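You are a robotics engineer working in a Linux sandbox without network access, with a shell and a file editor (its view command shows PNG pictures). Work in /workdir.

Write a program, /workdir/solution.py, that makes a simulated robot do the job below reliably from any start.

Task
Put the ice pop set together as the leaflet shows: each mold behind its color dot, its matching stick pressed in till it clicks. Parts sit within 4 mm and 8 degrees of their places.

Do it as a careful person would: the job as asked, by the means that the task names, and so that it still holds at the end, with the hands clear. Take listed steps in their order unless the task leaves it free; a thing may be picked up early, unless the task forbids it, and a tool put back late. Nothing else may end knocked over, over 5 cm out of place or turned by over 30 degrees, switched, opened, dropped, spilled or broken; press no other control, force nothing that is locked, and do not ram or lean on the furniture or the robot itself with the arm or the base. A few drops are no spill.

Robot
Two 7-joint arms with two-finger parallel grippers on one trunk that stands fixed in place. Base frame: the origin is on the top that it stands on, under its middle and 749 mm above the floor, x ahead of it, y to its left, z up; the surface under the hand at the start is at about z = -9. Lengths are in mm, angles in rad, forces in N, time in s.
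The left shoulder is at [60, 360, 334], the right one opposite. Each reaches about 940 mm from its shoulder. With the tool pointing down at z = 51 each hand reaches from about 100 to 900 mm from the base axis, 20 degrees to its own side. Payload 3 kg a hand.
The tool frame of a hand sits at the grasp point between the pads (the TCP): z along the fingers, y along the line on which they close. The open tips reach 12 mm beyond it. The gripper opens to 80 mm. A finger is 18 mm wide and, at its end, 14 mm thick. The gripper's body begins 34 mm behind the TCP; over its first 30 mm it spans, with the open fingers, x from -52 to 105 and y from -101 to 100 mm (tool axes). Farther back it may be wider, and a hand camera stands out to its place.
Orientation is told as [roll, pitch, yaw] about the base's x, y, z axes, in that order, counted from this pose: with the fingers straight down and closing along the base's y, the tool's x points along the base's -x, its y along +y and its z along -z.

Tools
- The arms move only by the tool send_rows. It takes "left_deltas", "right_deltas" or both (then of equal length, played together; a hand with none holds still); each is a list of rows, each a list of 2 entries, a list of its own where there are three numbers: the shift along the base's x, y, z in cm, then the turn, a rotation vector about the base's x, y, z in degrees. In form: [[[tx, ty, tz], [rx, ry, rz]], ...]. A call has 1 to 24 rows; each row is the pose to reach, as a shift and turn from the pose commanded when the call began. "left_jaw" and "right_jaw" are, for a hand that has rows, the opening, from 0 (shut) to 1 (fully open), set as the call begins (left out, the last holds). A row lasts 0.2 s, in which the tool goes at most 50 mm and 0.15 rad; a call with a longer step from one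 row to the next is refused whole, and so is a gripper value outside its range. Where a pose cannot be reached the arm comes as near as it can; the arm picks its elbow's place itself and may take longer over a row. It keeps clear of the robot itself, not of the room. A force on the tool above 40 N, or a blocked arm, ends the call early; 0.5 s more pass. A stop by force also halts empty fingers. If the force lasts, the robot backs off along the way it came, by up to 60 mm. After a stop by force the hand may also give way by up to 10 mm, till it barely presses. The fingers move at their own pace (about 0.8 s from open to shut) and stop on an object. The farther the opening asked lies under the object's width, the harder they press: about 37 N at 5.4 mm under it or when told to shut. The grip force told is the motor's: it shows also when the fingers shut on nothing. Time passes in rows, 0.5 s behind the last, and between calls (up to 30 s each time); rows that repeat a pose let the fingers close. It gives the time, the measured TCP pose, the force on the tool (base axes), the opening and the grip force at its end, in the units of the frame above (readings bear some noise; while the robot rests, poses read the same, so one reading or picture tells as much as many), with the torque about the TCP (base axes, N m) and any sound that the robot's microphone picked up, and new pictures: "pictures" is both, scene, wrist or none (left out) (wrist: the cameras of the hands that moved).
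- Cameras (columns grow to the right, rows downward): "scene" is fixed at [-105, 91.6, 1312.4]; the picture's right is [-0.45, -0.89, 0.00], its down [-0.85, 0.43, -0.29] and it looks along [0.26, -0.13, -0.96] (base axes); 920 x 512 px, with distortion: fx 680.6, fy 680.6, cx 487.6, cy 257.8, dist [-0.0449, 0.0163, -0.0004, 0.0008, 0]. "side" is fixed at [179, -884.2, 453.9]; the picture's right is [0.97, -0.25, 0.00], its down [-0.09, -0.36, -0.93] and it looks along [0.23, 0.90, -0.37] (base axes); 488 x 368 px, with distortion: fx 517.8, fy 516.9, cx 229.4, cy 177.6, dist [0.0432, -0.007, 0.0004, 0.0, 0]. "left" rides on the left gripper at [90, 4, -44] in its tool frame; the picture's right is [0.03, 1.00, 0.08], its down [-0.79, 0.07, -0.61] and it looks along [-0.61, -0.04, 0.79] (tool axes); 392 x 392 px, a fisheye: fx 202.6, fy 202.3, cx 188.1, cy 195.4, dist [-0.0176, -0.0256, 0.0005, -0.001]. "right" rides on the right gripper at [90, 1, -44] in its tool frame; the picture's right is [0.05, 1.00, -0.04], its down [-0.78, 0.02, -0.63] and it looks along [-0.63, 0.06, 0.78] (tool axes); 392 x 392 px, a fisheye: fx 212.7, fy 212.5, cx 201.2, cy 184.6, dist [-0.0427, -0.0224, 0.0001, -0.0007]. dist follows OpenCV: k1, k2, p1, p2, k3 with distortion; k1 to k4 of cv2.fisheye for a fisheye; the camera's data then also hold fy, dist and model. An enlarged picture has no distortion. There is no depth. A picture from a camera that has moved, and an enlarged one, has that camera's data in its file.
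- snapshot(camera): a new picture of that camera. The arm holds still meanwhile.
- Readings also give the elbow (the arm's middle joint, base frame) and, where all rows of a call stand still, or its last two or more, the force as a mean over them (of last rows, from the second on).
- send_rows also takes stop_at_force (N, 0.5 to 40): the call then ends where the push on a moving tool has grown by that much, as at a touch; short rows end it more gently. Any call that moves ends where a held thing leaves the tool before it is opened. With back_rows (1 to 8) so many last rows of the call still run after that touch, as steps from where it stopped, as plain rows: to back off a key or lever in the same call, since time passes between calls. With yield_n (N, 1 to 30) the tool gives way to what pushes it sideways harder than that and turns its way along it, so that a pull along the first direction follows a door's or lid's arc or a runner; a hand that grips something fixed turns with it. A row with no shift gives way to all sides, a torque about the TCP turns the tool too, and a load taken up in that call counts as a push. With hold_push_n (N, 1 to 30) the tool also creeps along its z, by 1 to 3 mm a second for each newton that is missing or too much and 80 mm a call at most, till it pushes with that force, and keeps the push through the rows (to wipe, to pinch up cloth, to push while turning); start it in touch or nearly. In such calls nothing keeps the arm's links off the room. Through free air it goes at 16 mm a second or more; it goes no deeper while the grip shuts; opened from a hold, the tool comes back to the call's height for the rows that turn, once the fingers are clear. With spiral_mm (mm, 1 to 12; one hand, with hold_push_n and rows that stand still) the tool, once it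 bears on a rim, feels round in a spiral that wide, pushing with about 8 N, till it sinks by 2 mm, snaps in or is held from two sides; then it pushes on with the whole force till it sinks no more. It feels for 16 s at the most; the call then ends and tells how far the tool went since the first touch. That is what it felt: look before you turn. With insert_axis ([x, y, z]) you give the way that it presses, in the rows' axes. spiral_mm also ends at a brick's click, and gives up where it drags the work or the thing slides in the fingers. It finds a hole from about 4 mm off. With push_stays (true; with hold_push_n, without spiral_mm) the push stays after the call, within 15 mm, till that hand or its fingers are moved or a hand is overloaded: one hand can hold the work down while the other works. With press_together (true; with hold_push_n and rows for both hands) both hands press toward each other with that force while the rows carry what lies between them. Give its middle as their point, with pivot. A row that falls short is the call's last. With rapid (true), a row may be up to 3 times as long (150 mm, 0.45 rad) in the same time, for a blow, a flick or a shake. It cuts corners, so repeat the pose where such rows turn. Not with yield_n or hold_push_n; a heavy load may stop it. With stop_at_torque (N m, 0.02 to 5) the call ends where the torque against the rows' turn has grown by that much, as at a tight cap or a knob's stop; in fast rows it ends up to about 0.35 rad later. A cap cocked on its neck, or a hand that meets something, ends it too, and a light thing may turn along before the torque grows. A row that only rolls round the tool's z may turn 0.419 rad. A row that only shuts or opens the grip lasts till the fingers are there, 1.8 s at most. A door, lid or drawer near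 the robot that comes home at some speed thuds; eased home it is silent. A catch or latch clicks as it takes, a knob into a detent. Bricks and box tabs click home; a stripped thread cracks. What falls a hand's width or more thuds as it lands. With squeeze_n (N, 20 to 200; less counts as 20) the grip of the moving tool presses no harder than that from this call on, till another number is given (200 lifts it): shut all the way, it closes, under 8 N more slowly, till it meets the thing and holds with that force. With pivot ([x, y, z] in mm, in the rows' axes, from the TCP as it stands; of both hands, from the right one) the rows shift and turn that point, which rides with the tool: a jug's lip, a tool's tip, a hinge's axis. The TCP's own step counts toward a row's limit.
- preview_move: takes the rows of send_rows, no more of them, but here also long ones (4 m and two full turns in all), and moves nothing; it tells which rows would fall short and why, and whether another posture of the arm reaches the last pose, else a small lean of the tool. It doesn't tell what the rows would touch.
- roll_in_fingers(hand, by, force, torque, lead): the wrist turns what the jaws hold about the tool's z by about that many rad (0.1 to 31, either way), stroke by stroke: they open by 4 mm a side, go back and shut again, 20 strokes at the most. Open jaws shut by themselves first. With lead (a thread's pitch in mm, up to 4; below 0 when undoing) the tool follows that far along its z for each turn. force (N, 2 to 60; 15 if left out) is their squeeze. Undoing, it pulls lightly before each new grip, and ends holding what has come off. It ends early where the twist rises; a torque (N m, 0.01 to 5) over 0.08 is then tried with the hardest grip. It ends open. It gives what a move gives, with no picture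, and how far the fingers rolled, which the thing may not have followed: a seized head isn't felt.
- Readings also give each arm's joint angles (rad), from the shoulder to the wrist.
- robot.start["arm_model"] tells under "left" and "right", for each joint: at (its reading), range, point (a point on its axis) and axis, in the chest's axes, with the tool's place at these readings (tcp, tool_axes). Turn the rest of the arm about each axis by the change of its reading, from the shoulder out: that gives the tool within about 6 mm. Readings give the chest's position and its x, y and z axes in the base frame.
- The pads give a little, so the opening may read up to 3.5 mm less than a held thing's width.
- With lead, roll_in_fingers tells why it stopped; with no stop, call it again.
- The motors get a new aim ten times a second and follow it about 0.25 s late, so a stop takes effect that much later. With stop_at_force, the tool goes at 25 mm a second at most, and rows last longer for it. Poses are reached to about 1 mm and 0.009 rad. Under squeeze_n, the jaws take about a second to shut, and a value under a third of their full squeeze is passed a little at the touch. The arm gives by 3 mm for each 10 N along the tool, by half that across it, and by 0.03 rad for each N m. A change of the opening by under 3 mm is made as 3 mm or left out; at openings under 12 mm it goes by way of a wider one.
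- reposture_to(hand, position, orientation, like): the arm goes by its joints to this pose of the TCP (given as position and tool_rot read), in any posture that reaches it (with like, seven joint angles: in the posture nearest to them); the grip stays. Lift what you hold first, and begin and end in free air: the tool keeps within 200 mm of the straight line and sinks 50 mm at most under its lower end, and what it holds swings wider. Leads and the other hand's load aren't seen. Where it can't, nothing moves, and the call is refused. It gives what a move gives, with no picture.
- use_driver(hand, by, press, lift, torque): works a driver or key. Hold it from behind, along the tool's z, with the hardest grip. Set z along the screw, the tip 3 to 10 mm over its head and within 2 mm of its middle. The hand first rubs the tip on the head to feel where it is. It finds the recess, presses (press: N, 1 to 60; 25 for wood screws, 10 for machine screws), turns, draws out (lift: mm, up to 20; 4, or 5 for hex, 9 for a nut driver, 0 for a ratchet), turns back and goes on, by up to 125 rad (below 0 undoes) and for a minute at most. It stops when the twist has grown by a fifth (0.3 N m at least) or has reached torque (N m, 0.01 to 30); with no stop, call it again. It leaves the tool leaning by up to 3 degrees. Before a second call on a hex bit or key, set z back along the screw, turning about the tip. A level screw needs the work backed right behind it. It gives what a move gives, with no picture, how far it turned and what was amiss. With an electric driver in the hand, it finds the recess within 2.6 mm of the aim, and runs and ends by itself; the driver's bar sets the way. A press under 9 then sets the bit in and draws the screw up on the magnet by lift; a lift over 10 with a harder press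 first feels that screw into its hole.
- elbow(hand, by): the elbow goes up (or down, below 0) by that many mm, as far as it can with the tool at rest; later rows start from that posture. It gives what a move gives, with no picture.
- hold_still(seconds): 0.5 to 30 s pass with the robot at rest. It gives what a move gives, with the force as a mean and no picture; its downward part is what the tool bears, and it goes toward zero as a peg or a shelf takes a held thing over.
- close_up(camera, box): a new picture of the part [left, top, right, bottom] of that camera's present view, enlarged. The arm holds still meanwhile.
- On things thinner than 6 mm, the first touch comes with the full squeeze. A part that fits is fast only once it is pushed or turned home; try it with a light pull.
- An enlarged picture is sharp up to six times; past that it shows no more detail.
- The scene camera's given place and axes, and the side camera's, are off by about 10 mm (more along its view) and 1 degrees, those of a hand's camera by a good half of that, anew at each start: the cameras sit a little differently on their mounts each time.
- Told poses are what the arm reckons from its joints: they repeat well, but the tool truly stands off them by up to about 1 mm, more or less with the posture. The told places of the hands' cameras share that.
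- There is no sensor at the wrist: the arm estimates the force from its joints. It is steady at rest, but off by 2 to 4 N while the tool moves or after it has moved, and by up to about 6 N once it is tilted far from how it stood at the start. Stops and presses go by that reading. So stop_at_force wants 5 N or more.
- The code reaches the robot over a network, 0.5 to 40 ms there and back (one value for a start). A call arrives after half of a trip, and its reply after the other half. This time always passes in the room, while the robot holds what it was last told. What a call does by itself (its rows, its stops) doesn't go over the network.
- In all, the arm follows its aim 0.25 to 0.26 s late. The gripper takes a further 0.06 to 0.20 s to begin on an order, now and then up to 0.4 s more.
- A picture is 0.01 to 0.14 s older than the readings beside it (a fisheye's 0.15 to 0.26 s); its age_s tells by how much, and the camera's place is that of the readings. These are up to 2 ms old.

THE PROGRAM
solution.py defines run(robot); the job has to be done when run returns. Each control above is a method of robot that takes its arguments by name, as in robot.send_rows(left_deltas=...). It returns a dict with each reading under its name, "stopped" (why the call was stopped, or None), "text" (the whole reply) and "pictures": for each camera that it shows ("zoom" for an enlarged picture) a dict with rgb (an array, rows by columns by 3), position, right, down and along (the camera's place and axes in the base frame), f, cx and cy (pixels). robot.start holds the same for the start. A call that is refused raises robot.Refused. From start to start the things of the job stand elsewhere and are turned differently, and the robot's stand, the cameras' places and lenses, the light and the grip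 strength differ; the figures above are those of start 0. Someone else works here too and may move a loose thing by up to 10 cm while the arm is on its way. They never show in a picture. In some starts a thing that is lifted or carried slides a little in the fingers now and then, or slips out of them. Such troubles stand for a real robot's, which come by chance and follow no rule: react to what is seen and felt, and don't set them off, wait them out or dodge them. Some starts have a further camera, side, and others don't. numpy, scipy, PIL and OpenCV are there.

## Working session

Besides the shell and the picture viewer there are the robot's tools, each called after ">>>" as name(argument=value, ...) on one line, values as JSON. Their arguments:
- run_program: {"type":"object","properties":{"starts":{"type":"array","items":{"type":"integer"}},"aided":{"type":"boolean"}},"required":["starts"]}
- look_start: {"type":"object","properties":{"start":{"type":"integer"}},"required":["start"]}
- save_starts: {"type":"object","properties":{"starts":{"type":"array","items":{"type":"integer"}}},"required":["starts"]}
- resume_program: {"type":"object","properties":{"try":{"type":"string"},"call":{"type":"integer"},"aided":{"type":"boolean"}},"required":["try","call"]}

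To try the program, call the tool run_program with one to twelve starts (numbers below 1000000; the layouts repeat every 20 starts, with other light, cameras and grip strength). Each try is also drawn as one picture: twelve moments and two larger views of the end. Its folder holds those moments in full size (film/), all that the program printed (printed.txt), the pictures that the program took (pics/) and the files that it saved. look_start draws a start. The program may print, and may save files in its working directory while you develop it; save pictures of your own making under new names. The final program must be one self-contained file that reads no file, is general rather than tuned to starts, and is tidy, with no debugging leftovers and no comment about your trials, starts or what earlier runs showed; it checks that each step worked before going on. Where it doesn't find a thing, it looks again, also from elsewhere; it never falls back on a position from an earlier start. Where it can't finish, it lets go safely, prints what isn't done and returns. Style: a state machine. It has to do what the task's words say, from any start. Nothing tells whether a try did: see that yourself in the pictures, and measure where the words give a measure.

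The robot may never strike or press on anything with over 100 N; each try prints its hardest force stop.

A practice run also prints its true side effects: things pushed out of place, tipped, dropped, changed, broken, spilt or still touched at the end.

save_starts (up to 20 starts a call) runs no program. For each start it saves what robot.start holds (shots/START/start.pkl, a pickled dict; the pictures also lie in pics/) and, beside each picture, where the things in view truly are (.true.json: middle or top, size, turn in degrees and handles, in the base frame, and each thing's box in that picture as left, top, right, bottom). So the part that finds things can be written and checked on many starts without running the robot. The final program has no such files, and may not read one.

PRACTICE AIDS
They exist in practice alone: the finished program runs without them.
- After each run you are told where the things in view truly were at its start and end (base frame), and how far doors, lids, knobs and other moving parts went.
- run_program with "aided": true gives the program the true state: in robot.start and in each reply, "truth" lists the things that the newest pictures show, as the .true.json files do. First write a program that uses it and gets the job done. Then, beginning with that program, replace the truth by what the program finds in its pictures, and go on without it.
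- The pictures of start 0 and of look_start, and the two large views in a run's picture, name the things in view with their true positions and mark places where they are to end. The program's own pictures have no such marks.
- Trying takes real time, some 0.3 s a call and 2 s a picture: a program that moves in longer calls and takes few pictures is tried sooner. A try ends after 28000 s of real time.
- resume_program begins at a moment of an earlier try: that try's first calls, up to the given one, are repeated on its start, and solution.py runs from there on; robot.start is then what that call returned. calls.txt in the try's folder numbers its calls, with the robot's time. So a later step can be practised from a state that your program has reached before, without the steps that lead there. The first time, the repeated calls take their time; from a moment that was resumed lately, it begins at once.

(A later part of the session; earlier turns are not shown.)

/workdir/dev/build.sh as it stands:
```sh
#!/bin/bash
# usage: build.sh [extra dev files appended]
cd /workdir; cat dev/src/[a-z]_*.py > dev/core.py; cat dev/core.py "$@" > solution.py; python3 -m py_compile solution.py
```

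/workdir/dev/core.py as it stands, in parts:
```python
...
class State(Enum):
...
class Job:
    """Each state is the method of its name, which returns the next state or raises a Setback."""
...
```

>>> run_program(starts=[100,101,102,103,104,105,106,107,108,109])

```text
start 100: the program ran to its end; ended at 1275 s after 940 calls; force stops 0; side effects: none; picture: runs/028_start100/film.png
truly, at the start (base frame, mm): ice pop stand middle [311.0, -37.0, 16.0], turned -168.0 degrees; red ice pop mold middle [243.0, 175.0, 7.0], turned 105.0 degrees; orange ice pop mold middle [381.0, 115.0, 7.0], turned 130.0 degrees; yellow ice pop mold middle [343.0, 201.0, 7.0], turned 121.0 degrees; green ice pop mold middle [339.0, 297.0, 7.0], turned -76.0 degrees; blue ice pop mold middle [264.0, 96.0, 7.0], turned 62.0 degrees; purple ice pop mold middle [223.0, 255.0, 7.0], turned 105.0 degrees; red ice pop stick middle [497.0, -389.0, 54.0], turned -66.0 degrees; orange ice pop stick middle [383.0, -277.0, 54.0], turned -75.0 degrees; yellow ice pop stick middle [401.0, -343.0, 54.0], turned 105.0 degrees; green ice pop stick middle [479.0, -322.0, 54.0], turned -75.0 degrees; blue ice pop stick middle [461.0, -255.0, 54.0], turned 106.0 degrees; purple ice pop stick middle [419.0, -410.0, 54.0], turned 119.0 degrees; leaflet middle [603.0, 40.0, 124.0], turned -75.0 degrees; bamboo drying board middle [440.0, -333.0, 24.0], turned -75.0 degrees
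truly, at the end (base frame, mm): ice pop stand middle [310.0, -37.0, 16.0], turned -168.0 degrees; red ice pop mold middle [383.0, -53.0, 39.0], turned 12.0 degrees; orange ice pop mold middle [316.0, -68.0, 39.0], turned 12.0 degrees; yellow ice pop mold middle [252.0, -82.0, 39.0], turned 13.0 degrees; green ice pop mold middle [369.0, 8.0, 39.0], turned -168.0 degrees; blue ice pop mold middle [303.0, -6.0, 39.0], turned 12.0 degrees; purple ice pop mold middle [238.0, -20.0, 39.0], turned 12.0 degrees; red ice pop stick middle [383.0, -53.0, 73.0], turned 11.0 degrees; orange ice pop stick middle [317.0, -68.0, 72.0], turned 12.0 degrees; yellow ice pop stick middle [253.0, -81.0, 73.0], turned -167.0 degrees; green ice pop stick middle [369.0, 8.0, 73.0], turned 12.0 degrees; blue ice pop stick middle [303.0, -6.0, 73.0], turned -167.0 degrees; purple ice pop stick middle [239.0, -20.0, 73.0], turned 12.0 degrees; bamboo drying board middle [440.0, -333.0, 24.0], turned -75.0 degrees
yellow mold, pick: it isn't where it was
yellow mold, pick: it left the fingers
purple stick, carry: it left the fingers
purple stick, pick: it isn't where it was
All molds are in the stand and all sticks have clicked.

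start 101: the program ran to its end; ended at 1216 s after 768 calls; force stops 0; side effects: none; picture: runs/028_start101/film.png
truly, at the start (base frame, mm): ice pop stand middle [262.0, 22.0, 17.0], turned -159.0 degrees; red ice pop mold middle [243.0, 327.0, 8.0], turned 85.0 degrees; orange ice pop mold middle [234.0, 256.0, 8.0], turned 84.0 degrees; yellow ice pop mold middle [370.0, 410.0, 8.0], turned 86.0 degrees; green ice pop mold middle [375.0, 310.0, 8.0], turned -137.0 degrees; blue ice pop mold middle [376.0, 227.0, 8.0], turned 93.0 degrees; purple ice pop mold middle [251.0, 409.0, 8.0], turned 85.0 degrees; red ice pop stick middle [221.0, -134.0, 55.0], turned 73.0 degrees; orange ice pop stick middle [283.0, -280.0, 55.0], turned -94.0 degrees; yellow ice pop stick middle [203.0, -270.0, 55.0], turned 83.0 degrees; green ice pop stick middle [212.0, -202.0, 55.0], turned 83.0 degrees; blue ice pop stick middle [300.0, -145.0, 55.0], turned -99.0 degrees; purple ice pop stick middle [291.0, -212.0, 55.0], turned -82.0 degrees; leaflet middle [524.0, 10.0, 125.0], turned -94.0 degrees; mold tray middle [304.0, 321.0, -1.0], turned -95.0 degrees; bamboo drying board middle [252.0, -207.0, 25.0], turned -97.0 degrees
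truly, at the end (base frame, mm): ice pop stand middle [262.0, 22.0, 17.0], turned -159.0 degrees; red ice pop mold middle [334.0, 18.0, 40.0], turned 21.0 degrees; orange ice pop mold middle [272.0, -7.0, 40.0], turned 21.0 degrees; yellow ice pop mold middle [210.0, -31.0, 40.0], turned -159.0 degrees; green ice pop mold middle [312.0, 76.0, 40.0], turned 21.0 degrees; blue ice pop mold middle [250.0, 52.0, 40.0], turned 21.0 degrees; purple ice pop mold middle [188.0, 28.0, 40.0], turned 21.0 degrees; red ice pop stick middle [334.0, 18.0, 73.0], turned 21.0 degrees; orange ice pop stick middle [272.0, -8.0, 73.0], turned 20.0 degrees; yellow ice pop stick middle [211.0, -31.0, 73.0], turned -159.0 degrees; green ice pop stick middle [312.0, 76.0, 73.0], turned 21.0 degrees; blue ice pop stick middle [251.0, 52.0, 73.0], turned -159.0 degrees; purple ice pop stick middle [189.0, 28.0, 73.0], turned -159.0 degrees
orange mold, pick: the fingers didn't get round it
All molds are in the stand and all sticks have clicked.

start 102: the program ran to its end; ended at 958 s after 691 calls; force stops 0; side effects: none; picture: runs/028_start102/film.png
truly, at the start (base frame, mm): ice pop stand middle [278.0, -6.0, 16.0], turned 93.0 degrees; red ice pop mold middle [348.0, 268.0, 8.0], turned 78.0 degrees; orange ice pop mold middle [337.0, 203.0, 8.0], turned -107.0 degrees; yellow ice pop mold middle [455.0, 241.0, 8.0], turned -128.0 degrees; green ice pop mold middle [482.0, 311.0, 8.0], turned -123.0 degrees; blue ice pop mold middle [451.0, 171.0, 8.0], turned 73.0 degrees; purple ice pop mold middle [365.0, 344.0, 8.0], turned 78.0 degrees; red ice pop stick middle [238.0, -288.0, 53.0], turned -90.0 degrees; orange ice pop stick middle [238.0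, -221.0, 53.0], turned -90.0 degrees; yellow ice pop stick middle [316.0, -288.0, 53.0], turned -90.0 degrees; green ice pop stick middle [316.0, -355.0, 53.0], turned -90.0 degrees; blue ice pop stick middle [237.0, -354.0, 53.0], turned -90.0 degrees; purple ice pop stick middle [317.0, -222.0, 53.0], turned -104.0 degrees; leaflet middle [593.0, -63.0, 125.0], turned -102.0 degrees; mold tray middle [406.0, 255.0, -1.0], turned -102.0 degrees; bamboo drying board middle [277.0, -288.0, 24.0], turned -90.0 degrees
truly, at the end (base frame, mm): ice pop stand middle [279.0, -5.0, 16.0], turned 93.0 degrees; red ice pop mold middle [252.0, -71.0, 39.0], turned 93.0 degrees; orange ice pop mold middle [249.0, -7.0, 39.0], turned 93.0 degrees; yellow ice pop mold middle [244.0, 58.0, 39.0], turned 93.0 degrees; green ice pop mold middle [313.0, -69.0, 39.0], turned 93.0 degrees; blue ice pop mold middle [309.0, -3.0, 39.0], turned 93.0 degrees; purple ice pop mold middle [306.0, 61.0, 39.0], turned 93.0 degrees; red ice pop stick middle [252.0, -71.0, 71.0], turned -87.0 degrees; orange ice pop stick middle [249.0, -7.0, 71.0], turned 93.0 degrees; yellow ice pop stick middle [244.0, 59.0, 71.0], turned -87.0 degrees; green ice pop stick middle [313.0, -69.0, 71.0], turned 93.0 degrees; blue ice pop stick middle [309.0, -2.0, 71.0], turned -87.0 degrees; purple ice pop stick middle [306.0, 62.0, 71.0], turned -87.0 degrees
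All molds are in the stand and all sticks have clicked.

start 103: the program ran to its end; ended at 1119 s after 716 calls; force stops 0; side effects: none; picture: runs/028_start103/film.png
truly, at the start (base frame, mm): ice pop stand middle [271.0, -104.0, 19.0], turned 2.0 degrees; red ice pop mold middle [236.0, 178.0, 10.0], turned 90.0 degrees; orange ice pop mold middle [245.0, 83.0, 10.0], turned 98.0 degrees; yellow ice pop mold middle [348.0, 247.0, 10.0], turned 106.0 degrees; green ice pop mold middle [368.0, 180.0, 10.0], turned 81.0 degrees; blue ice pop mold middle [355.0, 99.0, 10.0], turned -4.0 degrees; purple ice pop mold middle [235.0, 258.0, 10.0], turned 90.0 degrees; red ice pop stick middle [288.0, -298.0, 59.0], turned -75.0 degrees; orange ice pop stick middle [244.0, -457.0, 59.0], turned 105.0 degrees; yellow ice pop stick middle [225.0, -389.0, 59.0], turned -59.0 degrees; green ice pop stick middle [306.0, -367.0, 59.0], turned 105.0 degrees; blue ice pop stick middle [207.0, -320.0, 59.0], turned 115.0 degrees; purple ice pop stick middle [324.0, -436.0, 59.0], turned -75.0 degrees; leaflet middle [552.0, 33.0, 127.0], turned -88.0 degrees; bamboo drying board middle [266.0, -378.0, 28.0], turned -75.0 degrees; mold tray middle [295.0, 178.0, 1.0], turned -90.0 degrees
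truly, at the end (base frame, mm): ice pop stand middle [272.0, -104.0, 19.0], turned 2.0 degrees; red ice pop mold middle [201.0, -74.0, 43.0], turned -178.0 degrees; orange ice pop mold middle [269.0, -71.0, 43.0], turned 2.0 degrees; yellow ice pop mold middle [340.0, -69.0, 43.0], turned 2.0 degrees; green ice pop mold middle [204.0, -138.0, 43.0], turned -178.0 degrees; blue ice pop mold middle [273.0, -135.0, 43.0], turned 2.0 degrees; purple ice pop mold middle [342.0, -133.0, 43.0], turned 2.0 degrees; red ice pop stick middle [201.0, -74.0, 78.0], turned 2.0 degrees; orange ice pop stick middle [270.0, -71.0, 78.0], turned -178.0 degrees; yellow ice pop stick middle [340.0, -69.0, 78.0], turned 2.0 degrees; green ice pop stick middle [205.0, -138.0, 78.0], turned -178.0 degrees; blue ice pop stick middle [274.0, -136.0, 78.0], turned 2.0 degrees; purple ice pop stick middle [343.0, -133.0, 78.0], turned 2.0 degrees; bamboo drying board middle [266.0, -378.0, 28.0], turned -75.0 degrees
All molds are in the stand and all sticks have clicked.

start 104: the program ran to its end; ended at 1129 s after 768 calls; force stops 0; side effects: none; picture: runs/028_start104/film.png
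truly, at the start (base frame, mm): ice pop stand middle [291.0, -2.0, 20.0], turned 4.0 degrees; red ice pop mold middle [274.0, 303.0, 11.0], turned 90.0 degrees; orange ice pop mold middle [403.0, 224.0, 11.0], turned -75.0 degrees; yellow ice pop mold middle [385.0, 384.0, 11.0], turned -104.0 degrees; green ice pop mold middle [269.0, 231.0, 11.0], turned -98.0 degrees; blue ice pop mold middle [413.0, 299.0, 11.0], turned -91.0 degrees; purple ice pop mold middle [275.0, 382.0, 11.0], turned 90.0 degrees; red ice pop stick middle [283.0, -176.0, 60.0], turned -90.0 degrees; orange ice pop stick middle [284.0, -249.0, 60.0], turned -93.0 degrees; yellow ice pop stick middle [367.0, -320.0, 60.0], turned -95.0 degrees; green ice pop stick middle [367.0, -176.0, 60.0], turned 90.0 degrees; blue ice pop stick middle [283.0, -320.0, 60.0], turned -90.0 degrees; purple ice pop stick middle [367.0, -248.0, 60.0], turned 90.0 degrees; leaflet middle [586.0, 21.0, 127.0], turned -92.0 degrees; mold tray middle [334.0, 302.0, 2.0], turned -90.0 degrees; bamboo drying board middle [325.0, -248.0, 29.0], turned -90.0 degrees
truly, at the end (base frame, mm): ice pop stand middle [291.0, -2.0, 20.0], turned 4.0 degrees; red ice pop mold middle [220.0, 26.0, 44.0], turned 4.0 degrees; orange ice pop mold middle [289.0, 30.0, 44.0], turned 4.0 degrees; yellow ice pop mold middle [357.0, 36.0, 44.0], turned 4.0 degrees; green ice pop mold middle [224.0, -39.0, 44.0], turned 4.0 degrees; blue ice pop mold middle [293.0, -34.0, 44.0], turned 4.0 degrees; purple ice pop mold middle [362.0, -31.0, 44.0], turned -176.0 degrees; red ice pop stick middle [219.0, 26.0, 79.0], turned 4.0 degrees; orange ice pop stick middle [289.0, 30.0, 79.0], turned 4.0 degrees; yellow ice pop stick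 middle [357.0, 36.0, 79.0], turned 4.0 degrees; green ice pop stick middle [224.0, -39.0, 79.0], turned 5.0 degrees; blue ice pop stick middle [293.0, -34.0, 79.0], turned 4.0 degrees; purple ice pop stick middle [363.0, -31.0, 79.0], turned -176.0 degrees
orange mold, pick: it left the fingers
All molds are in the stand and all sticks have clicked.

start 105: the program ran to its end; ended at 908 s after 684 calls; force stops 0; side effects: none; picture: runs/028_start105/film.png
truly, at the start (base frame, mm): ice pop stand middle [364.0, 92.0, 20.0], turned -74.0 degrees; red ice pop mold middle [301.0, 362.0, 12.0], turned 92.0 degrees; orange ice pop mold middle [410.0, 286.0, 12.0], turned 110.0 degrees; yellow ice pop mold middle [417.0, 381.0, 12.0], turned 102.0 degrees; green ice pop mold middle [419.0, 452.0, 12.0], turned -97.0 degrees; blue ice pop mold middle [303.0, 271.0, 12.0], turned 113.0 degrees; purple ice pop mold middle [299.0, 440.0, 12.0], turned 92.0 degrees; red ice pop stick middle [329.0, -159.0, 56.0], turned 83.0 degrees; orange ice pop stick middle [404.0, -94.0, 56.0], turned -89.0 degrees; yellow ice pop stick middle [405.0, -158.0, 56.0], turned -89.0 degrees; green ice pop stick middle [330.0, -224.0, 56.0], turned -89.0 degrees; blue ice pop stick middle [406.0, -222.0, 56.0], turned -89.0 degrees; purple ice pop stick middle [328.0, -95.0, 56.0], turned -89.0 degrees; leaflet middle [636.0, 94.0, 130.0], turned -88.0 degrees; mold tray middle [359.0, 364.0, 4.0], turned -88.0 degrees; bamboo drying board middle [367.0, -159.0, 28.0], turned -89.0 degrees
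truly, at the end (base frame, mm): ice pop stand middle [364.0, 92.0, 20.0], turned -74.0 degrees; red ice pop mold middle [377.0, 159.0, 42.0], turned 106.0 degrees; orange ice pop mold middle [393.0, 99.0, 42.0], turned 106.0 degrees; yellow ice pop mold middle [410.0, 39.0, 42.0], turned 105.0 degrees; green ice pop mold middle [319.0, 145.0, 42.0], turned 106.0 degrees; blue ice pop mold middle [337.0, 84.0, 42.0], turned 106.0 degrees; purple ice pop mold middle [352.0, 24.0, 42.0], turned 106.0 degrees; red ice pop stick middle [377.0, 160.0, 73.0], turned 106.0 degrees; orange ice pop stick middle [393.0, 99.0, 73.0], turned -74.0 degrees; yellow ice pop stick middle [410.0, 40.0, 73.0], turned -74.0 degrees; green ice pop stick middle [319.0, 145.0, 73.0], turned -74.0 degrees; blue ice pop stick middle [337.0, 85.0, 73.0], turned -74.0 degrees; purple ice pop stick middle [352.0, 24.0, 73.0], turned -74.0 degrees; mold tray middle [359.0, 369.0, 4.0], turned -89.0 degrees
All molds are in the stand and all sticks have clicked.

start 106: the program ran to its end; ended at 948 s after 686 calls; force stops 0; side effects: none; picture: runs/028_start106/film.png
truly, at the start (base frame, mm): ice pop stand middle [320.0, 14.0, 22.0], turned 29.0 degrees; red ice pop mold middle [311.0, 273.0, 14.0], turned 91.0 degrees; orange ice pop mold middle [293.0, 202.0, 14.0], turned 90.0 degrees; yellow ice pop mold middle [445.0, 359.0, 14.0], turned 74.0 degrees; green ice pop mold middle [427.0, 281.0, 14.0], turned 97.0 degrees; blue ice pop mold middle [449.0, 190.0, 14.0], turned 53.0 degrees; purple ice pop mold middle [310.0, 355.0, 14.0], turned 91.0 degrees; red ice pop stick middle [412.0, -352.0, 61.0], turned -76.0 degrees; orange ice pop stick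 middle [328.0, -283.0, 61.0], turned 105.0 degrees; yellow ice pop stick middle [329.0, -353.0, 61.0], turned 91.0 degrees; green ice pop stick middle [327.0, -212.0, 61.0], turned -88.0 degrees; blue ice pop stick middle [410.0, -212.0, 61.0], turned 91.0 degrees; purple ice pop stick middle [411.0, -282.0, 61.0], turned 91.0 degrees; leaflet middle [630.0, -12.0, 130.0], turned -90.0 degrees; bamboo drying board middle [369.0, -282.0, 30.0], turned -89.0 degrees; mold tray middle [372.0, 274.0, 5.0], turned -89.0 degrees
truly, at the end (base frame, mm): ice pop stand middle [320.0, 14.0, 22.0], turned 29.0 degrees; red ice pop mold middle [244.0, 10.0, 46.0], turned 29.0 degrees; orange ice pop mold middle [304.0, 43.0, 46.0], turned -151.0 degrees; yellow ice pop mold middle [364.0, 76.0, 46.0], turned 29.0 degrees; green ice pop mold middle [276.0, -46.0, 46.0], turned 29.0 degrees; blue ice pop mold middle [335.0, -13.0, 46.0], turned 29.0 degrees; purple ice pop mold middle [395.0, 20.0, 46.0], turned 29.0 degrees; red ice pop stick middle [244.0, 10.0, 80.0], turned 28.0 degrees; orange ice pop stick middle [304.0, 43.0, 80.0], turned -150.0 degrees; yellow ice pop stick middle [364.0, 76.0, 80.0], turned -150.0 degrees; green ice pop stick middle [276.0, -46.0, 80.0], turned -151.0 degrees; blue ice pop stick middle [335.0, -13.0, 80.0], turned 29.0 degrees; purple ice pop stick middle [396.0, 20.0, 80.0], turned -151.0 degrees; bamboo drying board middle [369.0, -282.0, 30.0], turned -89.0 degrees
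All molds are in the stand and all sticks have clicked.

start 107: the program ran to its end; ended at 1248 s after 756 calls; force stops 0; side effects: none; picture: runs/028_start107/film.png
truly, at the start (base frame, mm): ice pop stand middle [237.0, 27.0, 23.0], turned 23.0 degrees; red ice pop mold middle [227.0, 280.0, 14.0], turned 93.0 degrees; orange ice pop mold middle [232.0, 195.0, 14.0], turned -87.0 degrees; yellow ice pop mold middle [342.0, 218.0, 14.0], turned 115.0 degrees; green ice pop mold middle [335.0, 297.0, 14.0], turned -78.0 degrees; blue ice pop mold middle [332.0, 386.0, 14.0], turned -88.0 degrees; purple ice pop mold middle [221.0, 366.0, 14.0], turned 93.0 degrees; red ice pop stick middle [284.0, -192.0, 61.0], turned 94.0 degrees; orange ice pop stick middle [365.0, -186.0, 61.0], turned 94.0 degrees; yellow ice pop stick middle [375.0, -323.0, 61.0], turned 94.0 degrees; green ice pop stick middle [294.0, -329.0, 61.0], turned 94.0 degrees; blue ice pop stick middle [289.0, -261.0, 61.0], turned -75.0 degrees; purple ice pop stick middle [370.0, -255.0, 61.0], turned 94.0 degrees; leaflet middle [565.0, 36.0, 131.0], turned -84.0 degrees; bamboo drying board middle [330.0, -258.0, 31.0], turned -86.0 degrees; mold tray middle [290.0, 284.0, 5.0], turned -87.0 degrees
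truly, at the end (base frame, mm): ice pop stand middle [238.0, 27.0, 23.0], turned 23.0 degrees; red ice pop mold middle [163.0, 30.0, 46.0], turned -157.0 degrees; orange ice pop mold middle [225.0, 56.0, 46.0], turned -157.0 degrees; yellow ice pop mold middle [287.0, 82.0, 46.0], turned 23.0 degrees; green ice pop mold middle [188.0, -29.0, 46.0], turned 23.0 degrees; blue ice pop mold middle [249.0, -3.0, 46.0], turned 23.0 degrees; purple ice pop mold middle [312.0, 25.0, 46.0], turned 23.0 degrees; red ice pop stick middle [163.0, 30.0, 79.0], turned 24.0 degrees; orange ice pop stick middle [226.0, 56.0, 80.0], turned -157.0 degrees; yellow ice pop stick middle [288.0, 82.0, 80.0], turned -157.0 degrees; green ice pop stick middle [188.0, -29.0, 80.0], turned -157.0 degrees; blue ice pop stick middle [250.0, -3.0, 79.0], turned 23.0 degrees; purple ice pop stick middle [312.0, 25.0, 80.0], turned -157.0 degrees
All molds are in the stand and all sticks have clicked.

start 108: the program ran to its end; ended at 1543 s after 998 calls; force stops 0; side effects: none; picture: runs/028_start108/film.png
truly, at the start (base frame, mm): ice pop stand middle [326.0, 2.0, 19.0], turned 179.0 degrees; red ice pop mold middle [312.0, 272.0, 10.0], turned 86.0 degrees; orange ice pop mold middle [422.0, 332.0, 10.0], turned 112.0 degrees; yellow ice pop mold middle [428.0, 195.0, 10.0], turned -90.0 degrees; green ice pop mold middle [307.0, 175.0, 10.0], turned 89.0 degrees; blue ice pop mold middle [427.0, 263.0, 10.0], turned 101.0 degrees; purple ice pop mold middle [318.0, 350.0, 10.0], turned 86.0 degrees; red ice pop stick middle [240.0, -336.0, 60.0], turned -120.0 degrees; orange ice pop stick middle [360.0, -219.0, 60.0], turned 59.0 degrees; yellow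 ice pop stick middle [259.0, -266.0, 60.0], turned -105.0 degrees; green ice pop stick middle [278.0, -197.0, 60.0], turned 89.0 degrees; blue ice pop stick middle [341.0, -289.0, 60.0], turned -102.0 degrees; purple ice pop stick middle [322.0, -359.0, 60.0], turned 80.0 degrees; mold tray middle [370.0, 268.0, 1.0], turned -94.0 degrees; leaflet middle [593.0, -47.0, 127.0], turned -93.0 degrees; bamboo drying board middle [300.0, -278.0, 28.0], turned -105.0 degrees
truly, at the end (base frame, mm): ice pop stand middle [326.0, 2.0, 19.0], turned 179.0 degrees; red ice pop mold middle [395.0, -31.0, 44.0], turned 179.0 degrees; orange ice pop mold middle [324.0, -31.0, 44.0], turned -1.0 degrees; yellow ice pop mold middle [255.0, -30.0, 44.0], turned -1.0 degrees; green ice pop mold middle [397.0, 35.0, 44.0], turned -1.0 degrees; blue ice pop mold middle [327.0, 35.0, 44.0], turned -1.0 degrees; purple ice pop mold middle [257.0, 36.0, 44.0], turned -1.0 degrees; red ice pop stick middle [396.0, -31.0, 79.0], turned 179.0 degrees; orange ice pop stick middle [325.0, -31.0, 79.0], turned -1.0 degrees; yellow ice pop stick middle [255.0, -30.0, 79.0], turned -2.0 degrees; green ice pop stick middle [397.0, 35.0, 79.0], turned -1.0 degrees; blue ice pop stick middle [327.0, 35.0, 79.0], turned -1.0 degrees; purple ice pop stick middle [258.0, 36.0, 79.0], turned 178.0 degrees
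green mold, pick: the fingers didn't get round it
green mold, pick: the fingers didn't get round it
green mold, pick: the fingers didn't get round it
green mold, pick: the fingers didn't get round it
green mold, pick: the fingers didn't get round it
green mold, pick: the fingers didn't get round it
All molds are in the stand and all sticks have clicked.

start 109: the program ran to its end; ended at 1082 s after 733 calls; force stops 0; side effects: none; picture: runs/028_start109/film.png
truly, at the start (base frame, mm): ice pop stand middle [216.0, -36.0, 19.0], turned -157.0 degrees; red ice pop mold middle [236.0, 244.0, 10.0], turned 86.0 degrees; orange ice pop mold middle [230.0, 168.0, 10.0], turned 59.0 degrees; yellow ice pop mold middle [357.0, 145.0, 10.0], turned -103.0 degrees; green ice pop mold middle [348.0, 320.0, 10.0], turned 86.0 degrees; blue ice pop mold middle [352.0, 254.0, 10.0], turned 83.0 degrees; purple ice pop mold middle [242.0, 319.0, 10.0], turned 86.0 degrees; red ice pop stick middle [288.0, -311.0, 58.0], turned 78.0 degrees; orange ice pop stick middle [206.0, -313.0, 58.0], turned 95.0 degrees; yellow ice pop stick middle [287.0, -241.0, 58.0], turned 91.0 degrees; green ice pop stick middle [207.0, -382.0, 58.0], turned -89.0 degrees; blue ice pop stick middle [289.0, -381.0, 58.0], turned -89.0 degrees; purple ice pop stick middle [205.0, -243.0, 58.0], turned -89.0 degrees; leaflet middle [511.0, -101.0, 127.0], turned -97.0 degrees; bamboo drying board middle [247.0, -312.0, 27.0], turned -89.0 degrees; mold tray middle [293.0, 239.0, 1.0], turned -94.0 degrees
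truly, at the end (base frame, mm): ice pop stand middle [216.0, -35.0, 19.0], turned -157.0 degrees; red ice pop mold middle [291.0, -38.0, 43.0], turned -157.0 degrees; orange ice pop mold middle [228.0, -64.0, 43.0], turned 23.0 degrees; yellow ice pop mold middle [167.0, -90.0, 43.0], turned 23.0 degrees; green ice pop mold middle [266.0, 20.0, 43.0], turned -157.0 degrees; blue ice pop mold middle [203.0, -5.0, 43.0], turned 23.0 degrees; purple ice pop mold middle [142.0, -32.0, 43.0], turned 23.0 degrees; red ice pop stick middle [292.0, -38.0, 77.0], turned 23.0 degrees; orange ice pop stick middle [229.0, -64.0, 77.0], turned -157.0 degrees; yellow ice pop stick middle [167.0, -90.0, 77.0], turned 24.0 degrees; green ice pop stick middle [266.0, 20.0, 77.0], turned 23.0 degrees; blue ice pop stick middle [203.0, -5.0, 77.0], turned 24.0 degrees; purple ice pop stick middle [142.0, -32.0, 77.0], turned -157.0 degrees
All molds are in the stand and all sticks have clicked.
```

View /workdir/runs/028_start108/film.png

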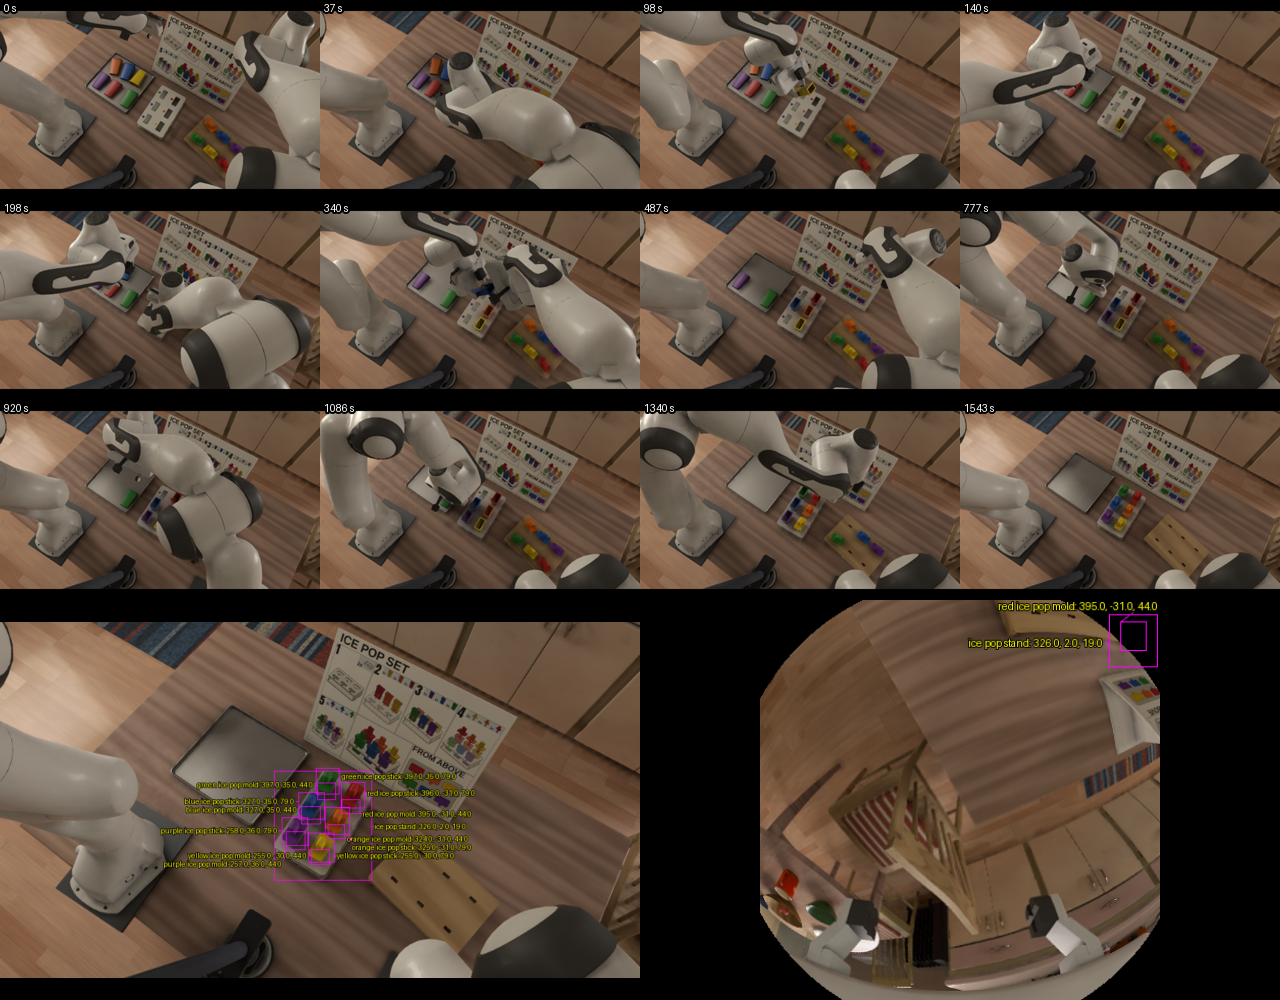

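```bash
cd /workdir; cp solution.py dev/solution_028.py; head -3 runs/028_start108/calls.txt | cut -c1-300; grep -n -i "stop" runs/028_start108/calls.txt | head -20 | cut -c1-260; ls runs/028_start108/pics | wc -l;  ls runs/028_start108/pics | head; cat dev/resume.sh; cat dev/w_log.py
```

```text
1 1.2 s send_rows
2 2.1 s send_rows
3 4.6 s reposture_to
440
000_left.json
000_left.png
000_right.json
000_right.png
000_scene.json
000_scene.png
000_side.json
000_side.png
006_zoom.json
006_zoom.png
#!/bin/bash
# usage: resume.sh RUN CALL_STATE [extras]  -> builds solution.py that resumes there
cd /workdir; r=$1; c=$2; shift; shift
echo "RESUME='$(base64 -w0 runs/$r/s/$c.pkl)'" > dev/w_res.py; dev/build.sh dev/w_log.py "$@" dev/w_res.py


# ======================= DEV WRAPPER =======================
import builtins, pickle, time, os
np.set_printoptions(precision=1,suppress=True,linewidth=170)
_LOG=open('log.txt','w'); _G={'n':0,'truth':{},'job':None}
os.makedirs('v',exist_ok=True)
def log(*a):
    _LOG.write('%6.1f '%(_G['job'].rig.reading['t'] if _G['job'] else 0)+' '.join(map(str,a))+'\n'); _LOG.flush()
def print(*a):
    log('PRINT',*a); _G['p']=_G.get('p',0)+1
    if a[0].startswith(('Not done','All molds')): builtins.print(_G['p']-1,'setbacks;',*a)
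    elif _G['p']>=CAP: _G['job'].setbacks=99
CAP=10
def _wrap(cls,name,after=None,before=None):
    f=getattr(cls,name)
    def g(self,*a,**k):
        if before: before(self,*a,**k)
        r=f(self,*a,**k)
        if after:
            try: after(self,r,*a,**k)
            except Exception as e: log('HOOKERR',name,repr(e))
        return r
    setattr(cls,name,g)
for _s in State:
    if _s is not State.DONE: _wrap(Job,_s.name.lower(),before=lambda self,n=_s.name:(log('==',n,self.part,'call',_G['calls']),_dump(self,n)))
class _Robot:
    def __init__(s,r): s.r=r; s.start=r.start; s.Refused=r.Refused; _G['calls']=0
    def __getattr__(s,n):
        def f(**k):
            _G['calls']+=1
            try: o=getattr(s.r,n)(**k)
            except s.r.Refused as e: log('REFUSED',n,e); raise
            _G['last']=n
            if n in('close_up','snapshot'): _G['truth']={t['name']:t for t in o.get('truth') or []}
            return o
        return f
def _note(self,r,hand,aim,o):
    extra=[l for l in o['text'].split('\n') if not l.startswith(('t:','left_','right_','chest','left joints','right joints','stops so far','head pan'))]
    if not r or extra or _G['last']!='reposture_to' and (norm(self.force(hand))>6 or o[hand+'_grasp_force']>5):
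        log('   ',_G['last'][:4],hand,self.told_tool(hand)[:3,3],'off',(self.told_tool(hand)-aim)[:3,3],'gap',self.gap(hand),'F',self.force(hand),'' if r else 'NOT REACHED',o['stopped'] or '',extra or '')
_wrap(Rig,'note',_note)
def _swing(self,r,hand,goal,q):
    if abs(self.posture(hand)-q).max()>0.3: log('    posture off',hand,q,self.posture(hand))
_wrap(Rig,'swing',_swing)
def _look(self,v,name,*a,**k):
    _G['n']+=1; v.n=_G['n']; v.truth=_G['truth']; j=_G['job']; tb=j.table; h=j.mover.hold
    pickle.dump(dict(name=name,png=cv2.imencode('.png',(v.rgb*self.whites[name]).round().astype('u1'))[1],f=v.focal,cx=v.middle[0],cy=v.middle[1],camera=v.camera,white=self.whites[name],blinds=v.blinds,truth=v.truth,
        tools={x:self.tool(x) for x in HANDS},hold=h and (h.hand,str(h.part),h.held),part=str(j.part),
        table=tb and dict(stand=tb.stand,scale=tb.scale,leaflet=tb.leaflet,tray=tb.tray,hues=j.eyes.hues,parts=[(p.color,p.pose,p.home,p.placed) for p in tb.parts])),open('v/%03d.pkl'%v.n,'wb'))
_wrap(Rig,'look',_look)
def _err(part,place,view):
    t=view.truth.get(f'{part.color} ice pop {part.kind}')
    return '' if not t or place is None else 'ERR %s tilt %.0f/%d'%(carry(place,part.shape.middle)-t['centre'],np.degrees(np.arccos(np.clip(place[2,2],-1,1))),t['tilt'])
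_fit=fit
def fit(shape,guess,sights,*a,**k):
    r=_fit(shape,guess,sights,*a,**k); _G.setdefault('sup',[]).append(round(float(r[1]),2)); _G['views']=[s.view for s in sights]; return r
def _sup(): return _G.pop('sup',[])
_wrap(Eyes,'refit',lambda s,r,part,guess,views,*a,**k:log('  refit',part,[v.n for v in views],_sup(),np.array(apart(guess,r[0])),_err(part,r[0],views[0])))
def _found(tag):
    def f(s,r,part,views,*a,**k):
        views=views if isinstance(views,list) else [views]
        log('  '+tag,part,[v.n for v in views],max(_sup(),default=0),round(r[1],2),*([carry(r[0],part.shape.middle),_err(part,r[0],views[0])] if r[0] is not None else [None]))
    return f
_wrap(Eyes,'spot',_found('spot')); _wrap(Eyes,'locate',_found('locate'))
_wrap(Mover,'plan_drag',lambda s,r,part,*a:log('  drag',part,r and (r[0],r[1][:3,3],r[2][:3,3],r[1][:3,2].round(2).tolist())))
def _dump(j,n):
    if not j.table or n not in('CHOOSE','RECOVER','SEARCH','MAKE_ROOM','SURVEY'): return
    t,r,h=j.table,j.rig,j.mover.hold; ix=lambda p:None if p is None else t.parts.index(p)
    os.makedirs('s',exist_ok=True)
    pickle.dump(dict(state=n,n=_G['n'],calls=_G['calls'],drops=_G.get('drops',0),start=_G['start'],reading={k:v for k,v in r.reading.items() if k not in('pictures','truth')},
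      rig=dict(aims=r.aims,clicks=r.clicks,mounts=r.mounts,whites=r.whites,offsets=r.offsets),
      table=dict(stand=t.stand,scale=t.scale,leaflet=t.leaflet,tray=t.tray,tray_frame=t.tray_frame),colors=[p.color for p in t.parts[:6]],
      parts=[dict(pose=p.pose,home=p.home,placed=p.placed,clicked=p.clicked,setbacks=p.setbacks,hints=p.hints) for p in t.parts],
      hues=j.eyes.hues,part=ix(j.part),hold=h and (h.hand,ix(h.part),h.part.grasps.index(h.grasp),h.held),parked=j.mover.parked,
      job=dict(watchers=j.watchers,setbacks=j.setbacks,shaken=j.shaken)),open('s/%d_%s.pkl'%(_G['calls'],n),'wb'))
def _restore(robot,d):
    rb=_Robot(robot); rb.start=_G['start']=d['start']; j=Job(rb); _G.update(n=d['n'],calls=d['calls'],drops=99)
    j.rig.reading.update(d['reading']); vars(j.rig).update(d['rig'])
    t=j.table=Table(d['table']['stand'],d['table']['scale'],d['colors']); vars(t).update(d['table'])
    for p,q in zip(t.parts,d['parts']): vars(p).update(q)
    j.eyes=Eyes(j.rig,t,d['hues']); j.mover.obstacles=t.obstacles; j.mover.parked=d['parked']; vars(j).update(d['job'])
    j.part=None if d['part'] is None else t.parts[d['part']]; h=d['hold']
    if h: j.mover.hold=Hold(h[0],t.parts[h[1]],t.parts[h[1]].grasps[h[2]],h[3])
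    j.calibrate=lambda:State[d['state']]
    return j
RESUME=None
def _mh(s,r,hold,views):
    d=hold.held@hold.grasp.tool; log('  hold',hold.hand,[v.n for v in _G['views']],_sup(),d[:3,3],np.degrees(spin(d)),_err(hold.part,s.rig.tool(hold.hand)@hold.held,_G['views'][0]))
_wrap(Eyes,'measure_hold',_mh)
def _st(s,r,view):
    view=view[0] if isinstance(view,list) else view
    t=view.truth.get('ice pop stand'); S=s.table.stand
    log('  stand',view.n,r,_sup(),S[:3,3],round(np.degrees(spin(S)[2]),1),t and ('TRUE',t['centre'][:2],t['yaw']) or '')
_wrap(Eyes,'refit_stand',_st); _wrap(Eyes,'find_stand',_st)
_wrap(Mover,'plan_pick',lambda s,r,part,place,seat:log('  plan',part,'cost %.1f'%r.cost,r.hand,r.grasp and ('z %.0f w %.0f open %.0f tilt %.0f lift %d'%(r.grasp.tool[2,3],r.grasp.width,r.grasp.opening,np.degrees(np.arccos(min(1,-(place@r.grasp.tool)[2,2]))),r.lift)),r.posture))
_wrap(Mover,'watch',lambda s,r,seat:log('  watch',r,(s.rig.camera(OTHER[s.hold.hand])-seat)[:3,3]@s.rig.tool(s.hold.hand)[:3,:3]))
_cal=calibrate
def calibrate(*a):
    r=_cal(*a); log('  calibrated',[n[0]+str(len(s.slots)) for n,_,s in a[0]],r[0][:3,3],round(r[1],3),'rms %.3f'%r[4]); return r
def run(robot):
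    t=time.process_time()
    if RESUME: _G['job']=_restore(robot,pickle.loads(__import__('base64').b64decode(RESUME)))
    else:
        _G['start']={k:v for k,v in robot.start.items() if k not in('pictures','truth')}
        _G['start']['pictures']={n:{**p,'rgb':np.zeros(p['rgb'].shape[:2]+(0,),'u1')} for n,p in robot.start['pictures'].items()}
        _G['job']=Job(_Robot(robot))
    _G['job'].run(); log('cpu',round(time.process_time()-t),'pictures',_G['n'],'calls',_G['calls'])
```

```bash
cd /workdir; cat > dev/w_molds.py <<'E'

_choose=Job.choose
def _c(self):
    if all(p.placed for p in self.table.parts[:6]): return State.FINISH
    return _choose(self)
Job.choose=_c
E
dev/build.sh dev/w_log.py dev/w_molds.py
```

```text
(no output)
```

>>> run_program(starts=[108,101], aided=true)

```text
start 108: the program ran to its end; ended at 994 s after 601 calls; force stops 0; side effects: none; picture: runs/029_start108/film.png
truly, at the start (base frame, mm): ice pop stand middle [326.0, 2.0, 19.0], turned 179.0 degrees; red ice pop mold middle [312.0, 272.0, 10.0], turned 86.0 degrees; orange ice pop mold middle [422.0, 332.0, 10.0], turned 112.0 degrees; yellow ice pop mold middle [428.0, 195.0, 10.0], turned -90.0 degrees; green ice pop mold middle [307.0, 175.0, 10.0], turned 89.0 degrees; blue ice pop mold middle [427.0, 263.0, 10.0], turned 101.0 degrees; purple ice pop mold middle [318.0, 350.0, 10.0], turned 86.0 degrees; red ice pop stick middle [240.0, -336.0, 60.0], turned -120.0 degrees; orange ice pop stick middle [360.0, -219.0, 60.0], turned 59.0 degrees; yellow ice pop stick middle [259.0, -266.0, 60.0], turned -105.0 degrees; green ice pop stick middle [278.0, -197.0, 60.0], turned 89.0 degrees; blue ice pop stick middle [341.0, -289.0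, 60.0], turned -102.0 degrees; purple ice pop stick middle [322.0, -359.0, 60.0], turned 80.0 degrees; mold tray middle [370.0, 268.0, 1.0], turned -94.0 degrees; leaflet middle [593.0, -47.0, 127.0], turned -93.0 degrees; bamboo drying board middle [300.0, -278.0, 28.0], turned -105.0 degrees
truly, at the end (base frame, mm): ice pop stand middle [326.0, 2.0, 19.0], turned 179.0 degrees; red ice pop mold middle [396.0, -33.0, 44.0], turned 179.0 degrees; orange ice pop mold middle [325.0, -30.0, 44.0], turned -2.0 degrees; yellow ice pop mold middle [254.0, -29.0, 44.0], turned -2.0 degrees; green ice pop mold middle [398.0, 34.0, 44.0], turned -2.0 degrees; blue ice pop mold middle [327.0, 36.0, 44.0], turned -2.0 degrees; purple ice pop mold middle [256.0, 36.0, 44.0], turned -2.0 degrees; red ice pop stick middle [240.0, -336.0, 60.0], turned -120.0 degrees; orange ice pop stick middle [360.0, -219.0, 60.0], turned 59.0 degrees; yellow ice pop stick middle [259.0, -266.0, 60.0], turned -105.0 degrees; green ice pop stick middle [278.0, -197.0, 60.0], turned 89.0 degrees; blue ice pop stick middle [341.0, -289.0, 60.0], turned -102.0 degrees; purple ice pop stick middle [322.0, -359.0, 60.0], turned 80.0 degrees
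5 setbacks; Not done: yellow stick, orange stick, red stick, purple stick, blue stick, green stick.

start 101: the program ran to its end; ended at 769 s after 431 calls; force stops 0; side effects: none; picture: runs/029_start101/film.png
truly, at the start (base frame, mm): ice pop stand middle [262.0, 22.0, 17.0], turned -159.0 degrees; red ice pop mold middle [243.0, 327.0, 8.0], turned 85.0 degrees; orange ice pop mold middle [234.0, 256.0, 8.0], turned 84.0 degrees; yellow ice pop mold middle [370.0, 410.0, 8.0], turned 86.0 degrees; green ice pop mold middle [375.0, 310.0, 8.0], turned -137.0 degrees; blue ice pop mold middle [376.0, 227.0, 8.0], turned 93.0 degrees; purple ice pop mold middle [251.0, 409.0, 8.0], turned 85.0 degrees; red ice pop stick middle [221.0, -134.0, 55.0], turned 73.0 degrees; orange ice pop stick middle [283.0, -280.0, 55.0], turned -94.0 degrees; yellow ice pop stick middle [203.0, -270.0, 55.0], turned 83.0 degrees; green ice pop stick middle [212.0, -202.0, 55.0], turned 83.0 degrees; blue ice pop stick middle [300.0, -145.0, 55.0], turned -99.0 degrees; purple ice pop stick middle [291.0, -212.0, 55.0], turned -82.0 degrees; leaflet middle [524.0, 10.0, 125.0], turned -94.0 degrees; mold tray middle [304.0, 321.0, -1.0], turned -95.0 degrees; bamboo drying board middle [252.0, -207.0, 25.0], turned -97.0 degrees
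truly, at the end (base frame, mm): ice pop stand middle [262.0, 22.0, 17.0], turned -159.0 degrees; red ice pop mold middle [335.0, 17.0, 40.0], turned 21.0 degrees; orange ice pop mold middle [273.0, -7.0, 40.0], turned 21.0 degrees; yellow ice pop mold middle [212.0, -32.0, 40.0], turned 22.0 degrees; green ice pop mold middle [312.0, 75.0, 40.0], turned 22.0 degrees; blue ice pop mold middle [250.0, 52.0, 40.0], turned 22.0 degrees; purple ice pop mold middle [188.0, 27.0, 40.0], turned 22.0 degrees; red ice pop stick middle [221.0, -134.0, 55.0], turned 73.0 degrees; orange ice pop stick middle [283.0, -280.0, 55.0], turned -94.0 degrees; yellow ice pop stick middle [203.0, -270.0, 55.0], turned 83.0 degrees; green ice pop stick middle [212.0, -202.0, 55.0], turned 83.0 degrees; blue ice pop stick middle [300.0, -145.0, 55.0], turned -99.0 degrees; purple ice pop stick middle [291.0, -212.0, 55.0], turned -82.0 degrees
1 setbacks; Not done: yellow stick, orange stick, red stick, purple stick, blue stick, green stick.
```

```bash
cd /workdir; for r in 029_start108 029_start101; do grep -n "get round it" -B5 runs/$r/log.txt | cut -c1-260; done; grep "plan green" runs/029_start108/log.txt | tail -2
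```

```text
187- 390.6   refit green mold [63] [0.69] [0.5 0.8] ERR [ 1.4 -0.1 -0.8] tilt 86/86
188- 390.6 == PICK green mold call 247
189- 390.6   plan green mold cost 7.5 left z -45 w 44 open 57 tilt 4 lift 110 [-0.   0.2  0.8  2.5  2.7 -0.5 -1.9]
190- 399.1   refit green mold [64] [0.86] [1.2 0.1] ERR [ 2.5  0.2 -0.8] tilt 86/86
191- 401.8     send left [306.3 174.4  20.1] off [-0.5 -0.5 10.1] gap 57.5 F [-2.6 -1.7  0.7] NOT REACHED stopped in row 5 (left hand): the force on the tool changed by as much as was asked; the commanded pose now lies on the row's line, as far along as the to
192: 401.8 PRINT green mold, pick: the fingers didn't get round it
--
250- 574.2   refit green mold [86] [0.86] [2.1 0.2] ERR [ 1.8 -0.5 -1.4] tilt 87/86
251- 574.2 == PICK green mold call 350
252- 574.2   plan green mold cost 7.7 right z -55 w 44 open 57 tilt 3 lift 110 [ 1.2  0.4  0.   2.1 -0.1  0.6  1.3]
253- 582.7   refit green mold [87] [0.78] [1.1 0.3] ERR [ 2.9 -0.3 -1.3] tilt 87/86
254- 585.6     send right [297.3 174.5  18.9] off [-0.6  0.1  7. ] gap 56.2 F [ 0.  -0.1  1. ] NOT REACHED stopped in row 5 (right hand): the force on the tool changed by as much as was asked; the commanded pose now lies on the row's line, as far along as the 
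255: 585.6 PRINT green mold, pick: the fingers didn't get round it
--
281- 660.3   refit green mold [97] [0.72] [1.8 0.2] ERR [ 0.2 -0.1 -1.1] tilt 87/86
282- 660.3 == PICK green mold call 401
283- 660.3   plan green mold cost 7.7 left z -57 w 44 open 57 tilt 18 lift 110 [ 2.5  0.3 -1.8  2.8 -2.6 -0.2 -2.9]
284- 669.8   refit green mold [98] [0.78] [1.2 0.2] ERR [ 1.2  0.4 -1.1] tilt 87/86
285- 672.6     send left [292.2 176.2  21.5] off [-3.3  0.9  9.3] gap 55.8 F [-1.4 -0.1  0.5] NOT REACHED stopped in row 5 (left hand): the force on the tool changed by as much as was asked; the commanded pose now lies on the row's line, as far along as the to
286: 672.6 PRINT green mold, pick: the fingers didn't get round it
--
312- 748.2   refit green mold [108] [0.73] [2.6 0.1] ERR [ 1.2  0.1 -1.1] tilt 87/86
313- 748.2 == PICK green mold call 453
314- 748.2   plan green mold cost 8.1 left z -36 w 45 open 58 tilt 18 lift 110 [ 2.4  0.3 -1.7  2.7 -2.6 -0.2 -3. ]
315- 759.8   refit green mold [109] [0.78] [0.7 0.2] ERR [ 0.5 -0.1 -1. ] tilt 87/86
316- 762.7     send left [312.9 174.3  21.6] off [-2.4 -0.3  8.4] gap 58.8 F [-2.1 -1.   1. ] NOT REACHED stopped in row 5 (left hand): the force on the tool changed by as much as was asked; the commanded pose now lies on the row's line, as far along as the to
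317: 762.7 PRINT green mold, pick: the fingers didn't get round it
--
343- 835.1   refit green mold [119] [0.71] [2.1 0.4] ERR [ 0.4 -0.4 -1.3] tilt 87/86
344- 835.1 == PICK green mold call 503
345- 835.1   plan green mold cost 8.4 right z -57 w 44 open 57 tilt 18 lift 110 [ 1.2  0.4  0.   2.2 -0.6  0.6  1.8]
346- 854.4   refit green mold [120] [0.88] [1.  0.4] ERR [ 1.5 -0.2 -1.2] tilt 87/86
347- 857.1     send right [293.5 174.7  20.9] off [-2.9  0.3  9.2] gap 57.0 F [-0.2 -1.1  1. ] NOT REACHED stopped in row 5 (right hand): the force on the tool changed by as much as was asked; the commanded pose now lies on the row's line, as far along as the 
348: 857.1 PRINT green mold, pick: the fingers didn't get round it
92- 188.6   refit orange mold [27] [0.88] [1.3 0.3] ERR [ 1.4 -0.4 -0.3] tilt 86/86
93- 188.6 == PICK orange mold call 101
94- 188.6   plan orange mold cost 13.4 left z -62 w 41 open 54 tilt 11 lift 63 [-0.3  0.4  1.   2.7  2.7 -0.4 -2.2]
95- 201.8   refit orange mold [28] [0.96] [0.2 0.1] ERR [ 1.2 -0.4 -0.3] tilt 86/86
96- 203.7     send left [219.6 257.5  46.9] off [ 6.4 -0.6 30.9] gap 53.5 F [1.  1.1 1.2] NOT REACHED  ["left hand out of reach, approached as far as the arm can: row 2 (row 2: the arm would meet the robot's body; short by 9.0 mm and 0.0 rad)"]
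97: 203.7 PRINT orange mold, pick: the fingers didn't get round it
 897.9   plan green mold cost 8.8 left z -65 w 43 open 56 tilt 12 lift 110 [ 0.6 -0.2  0.1  2.9  0.2  0.6  0.4]
 927.1   plan green mold cost 8.5 left z -65 w 43 open 56 tilt 12 lift 110 [ 0.6 -0.2  0.1  2.9  0.2  0.6  0.4]
```

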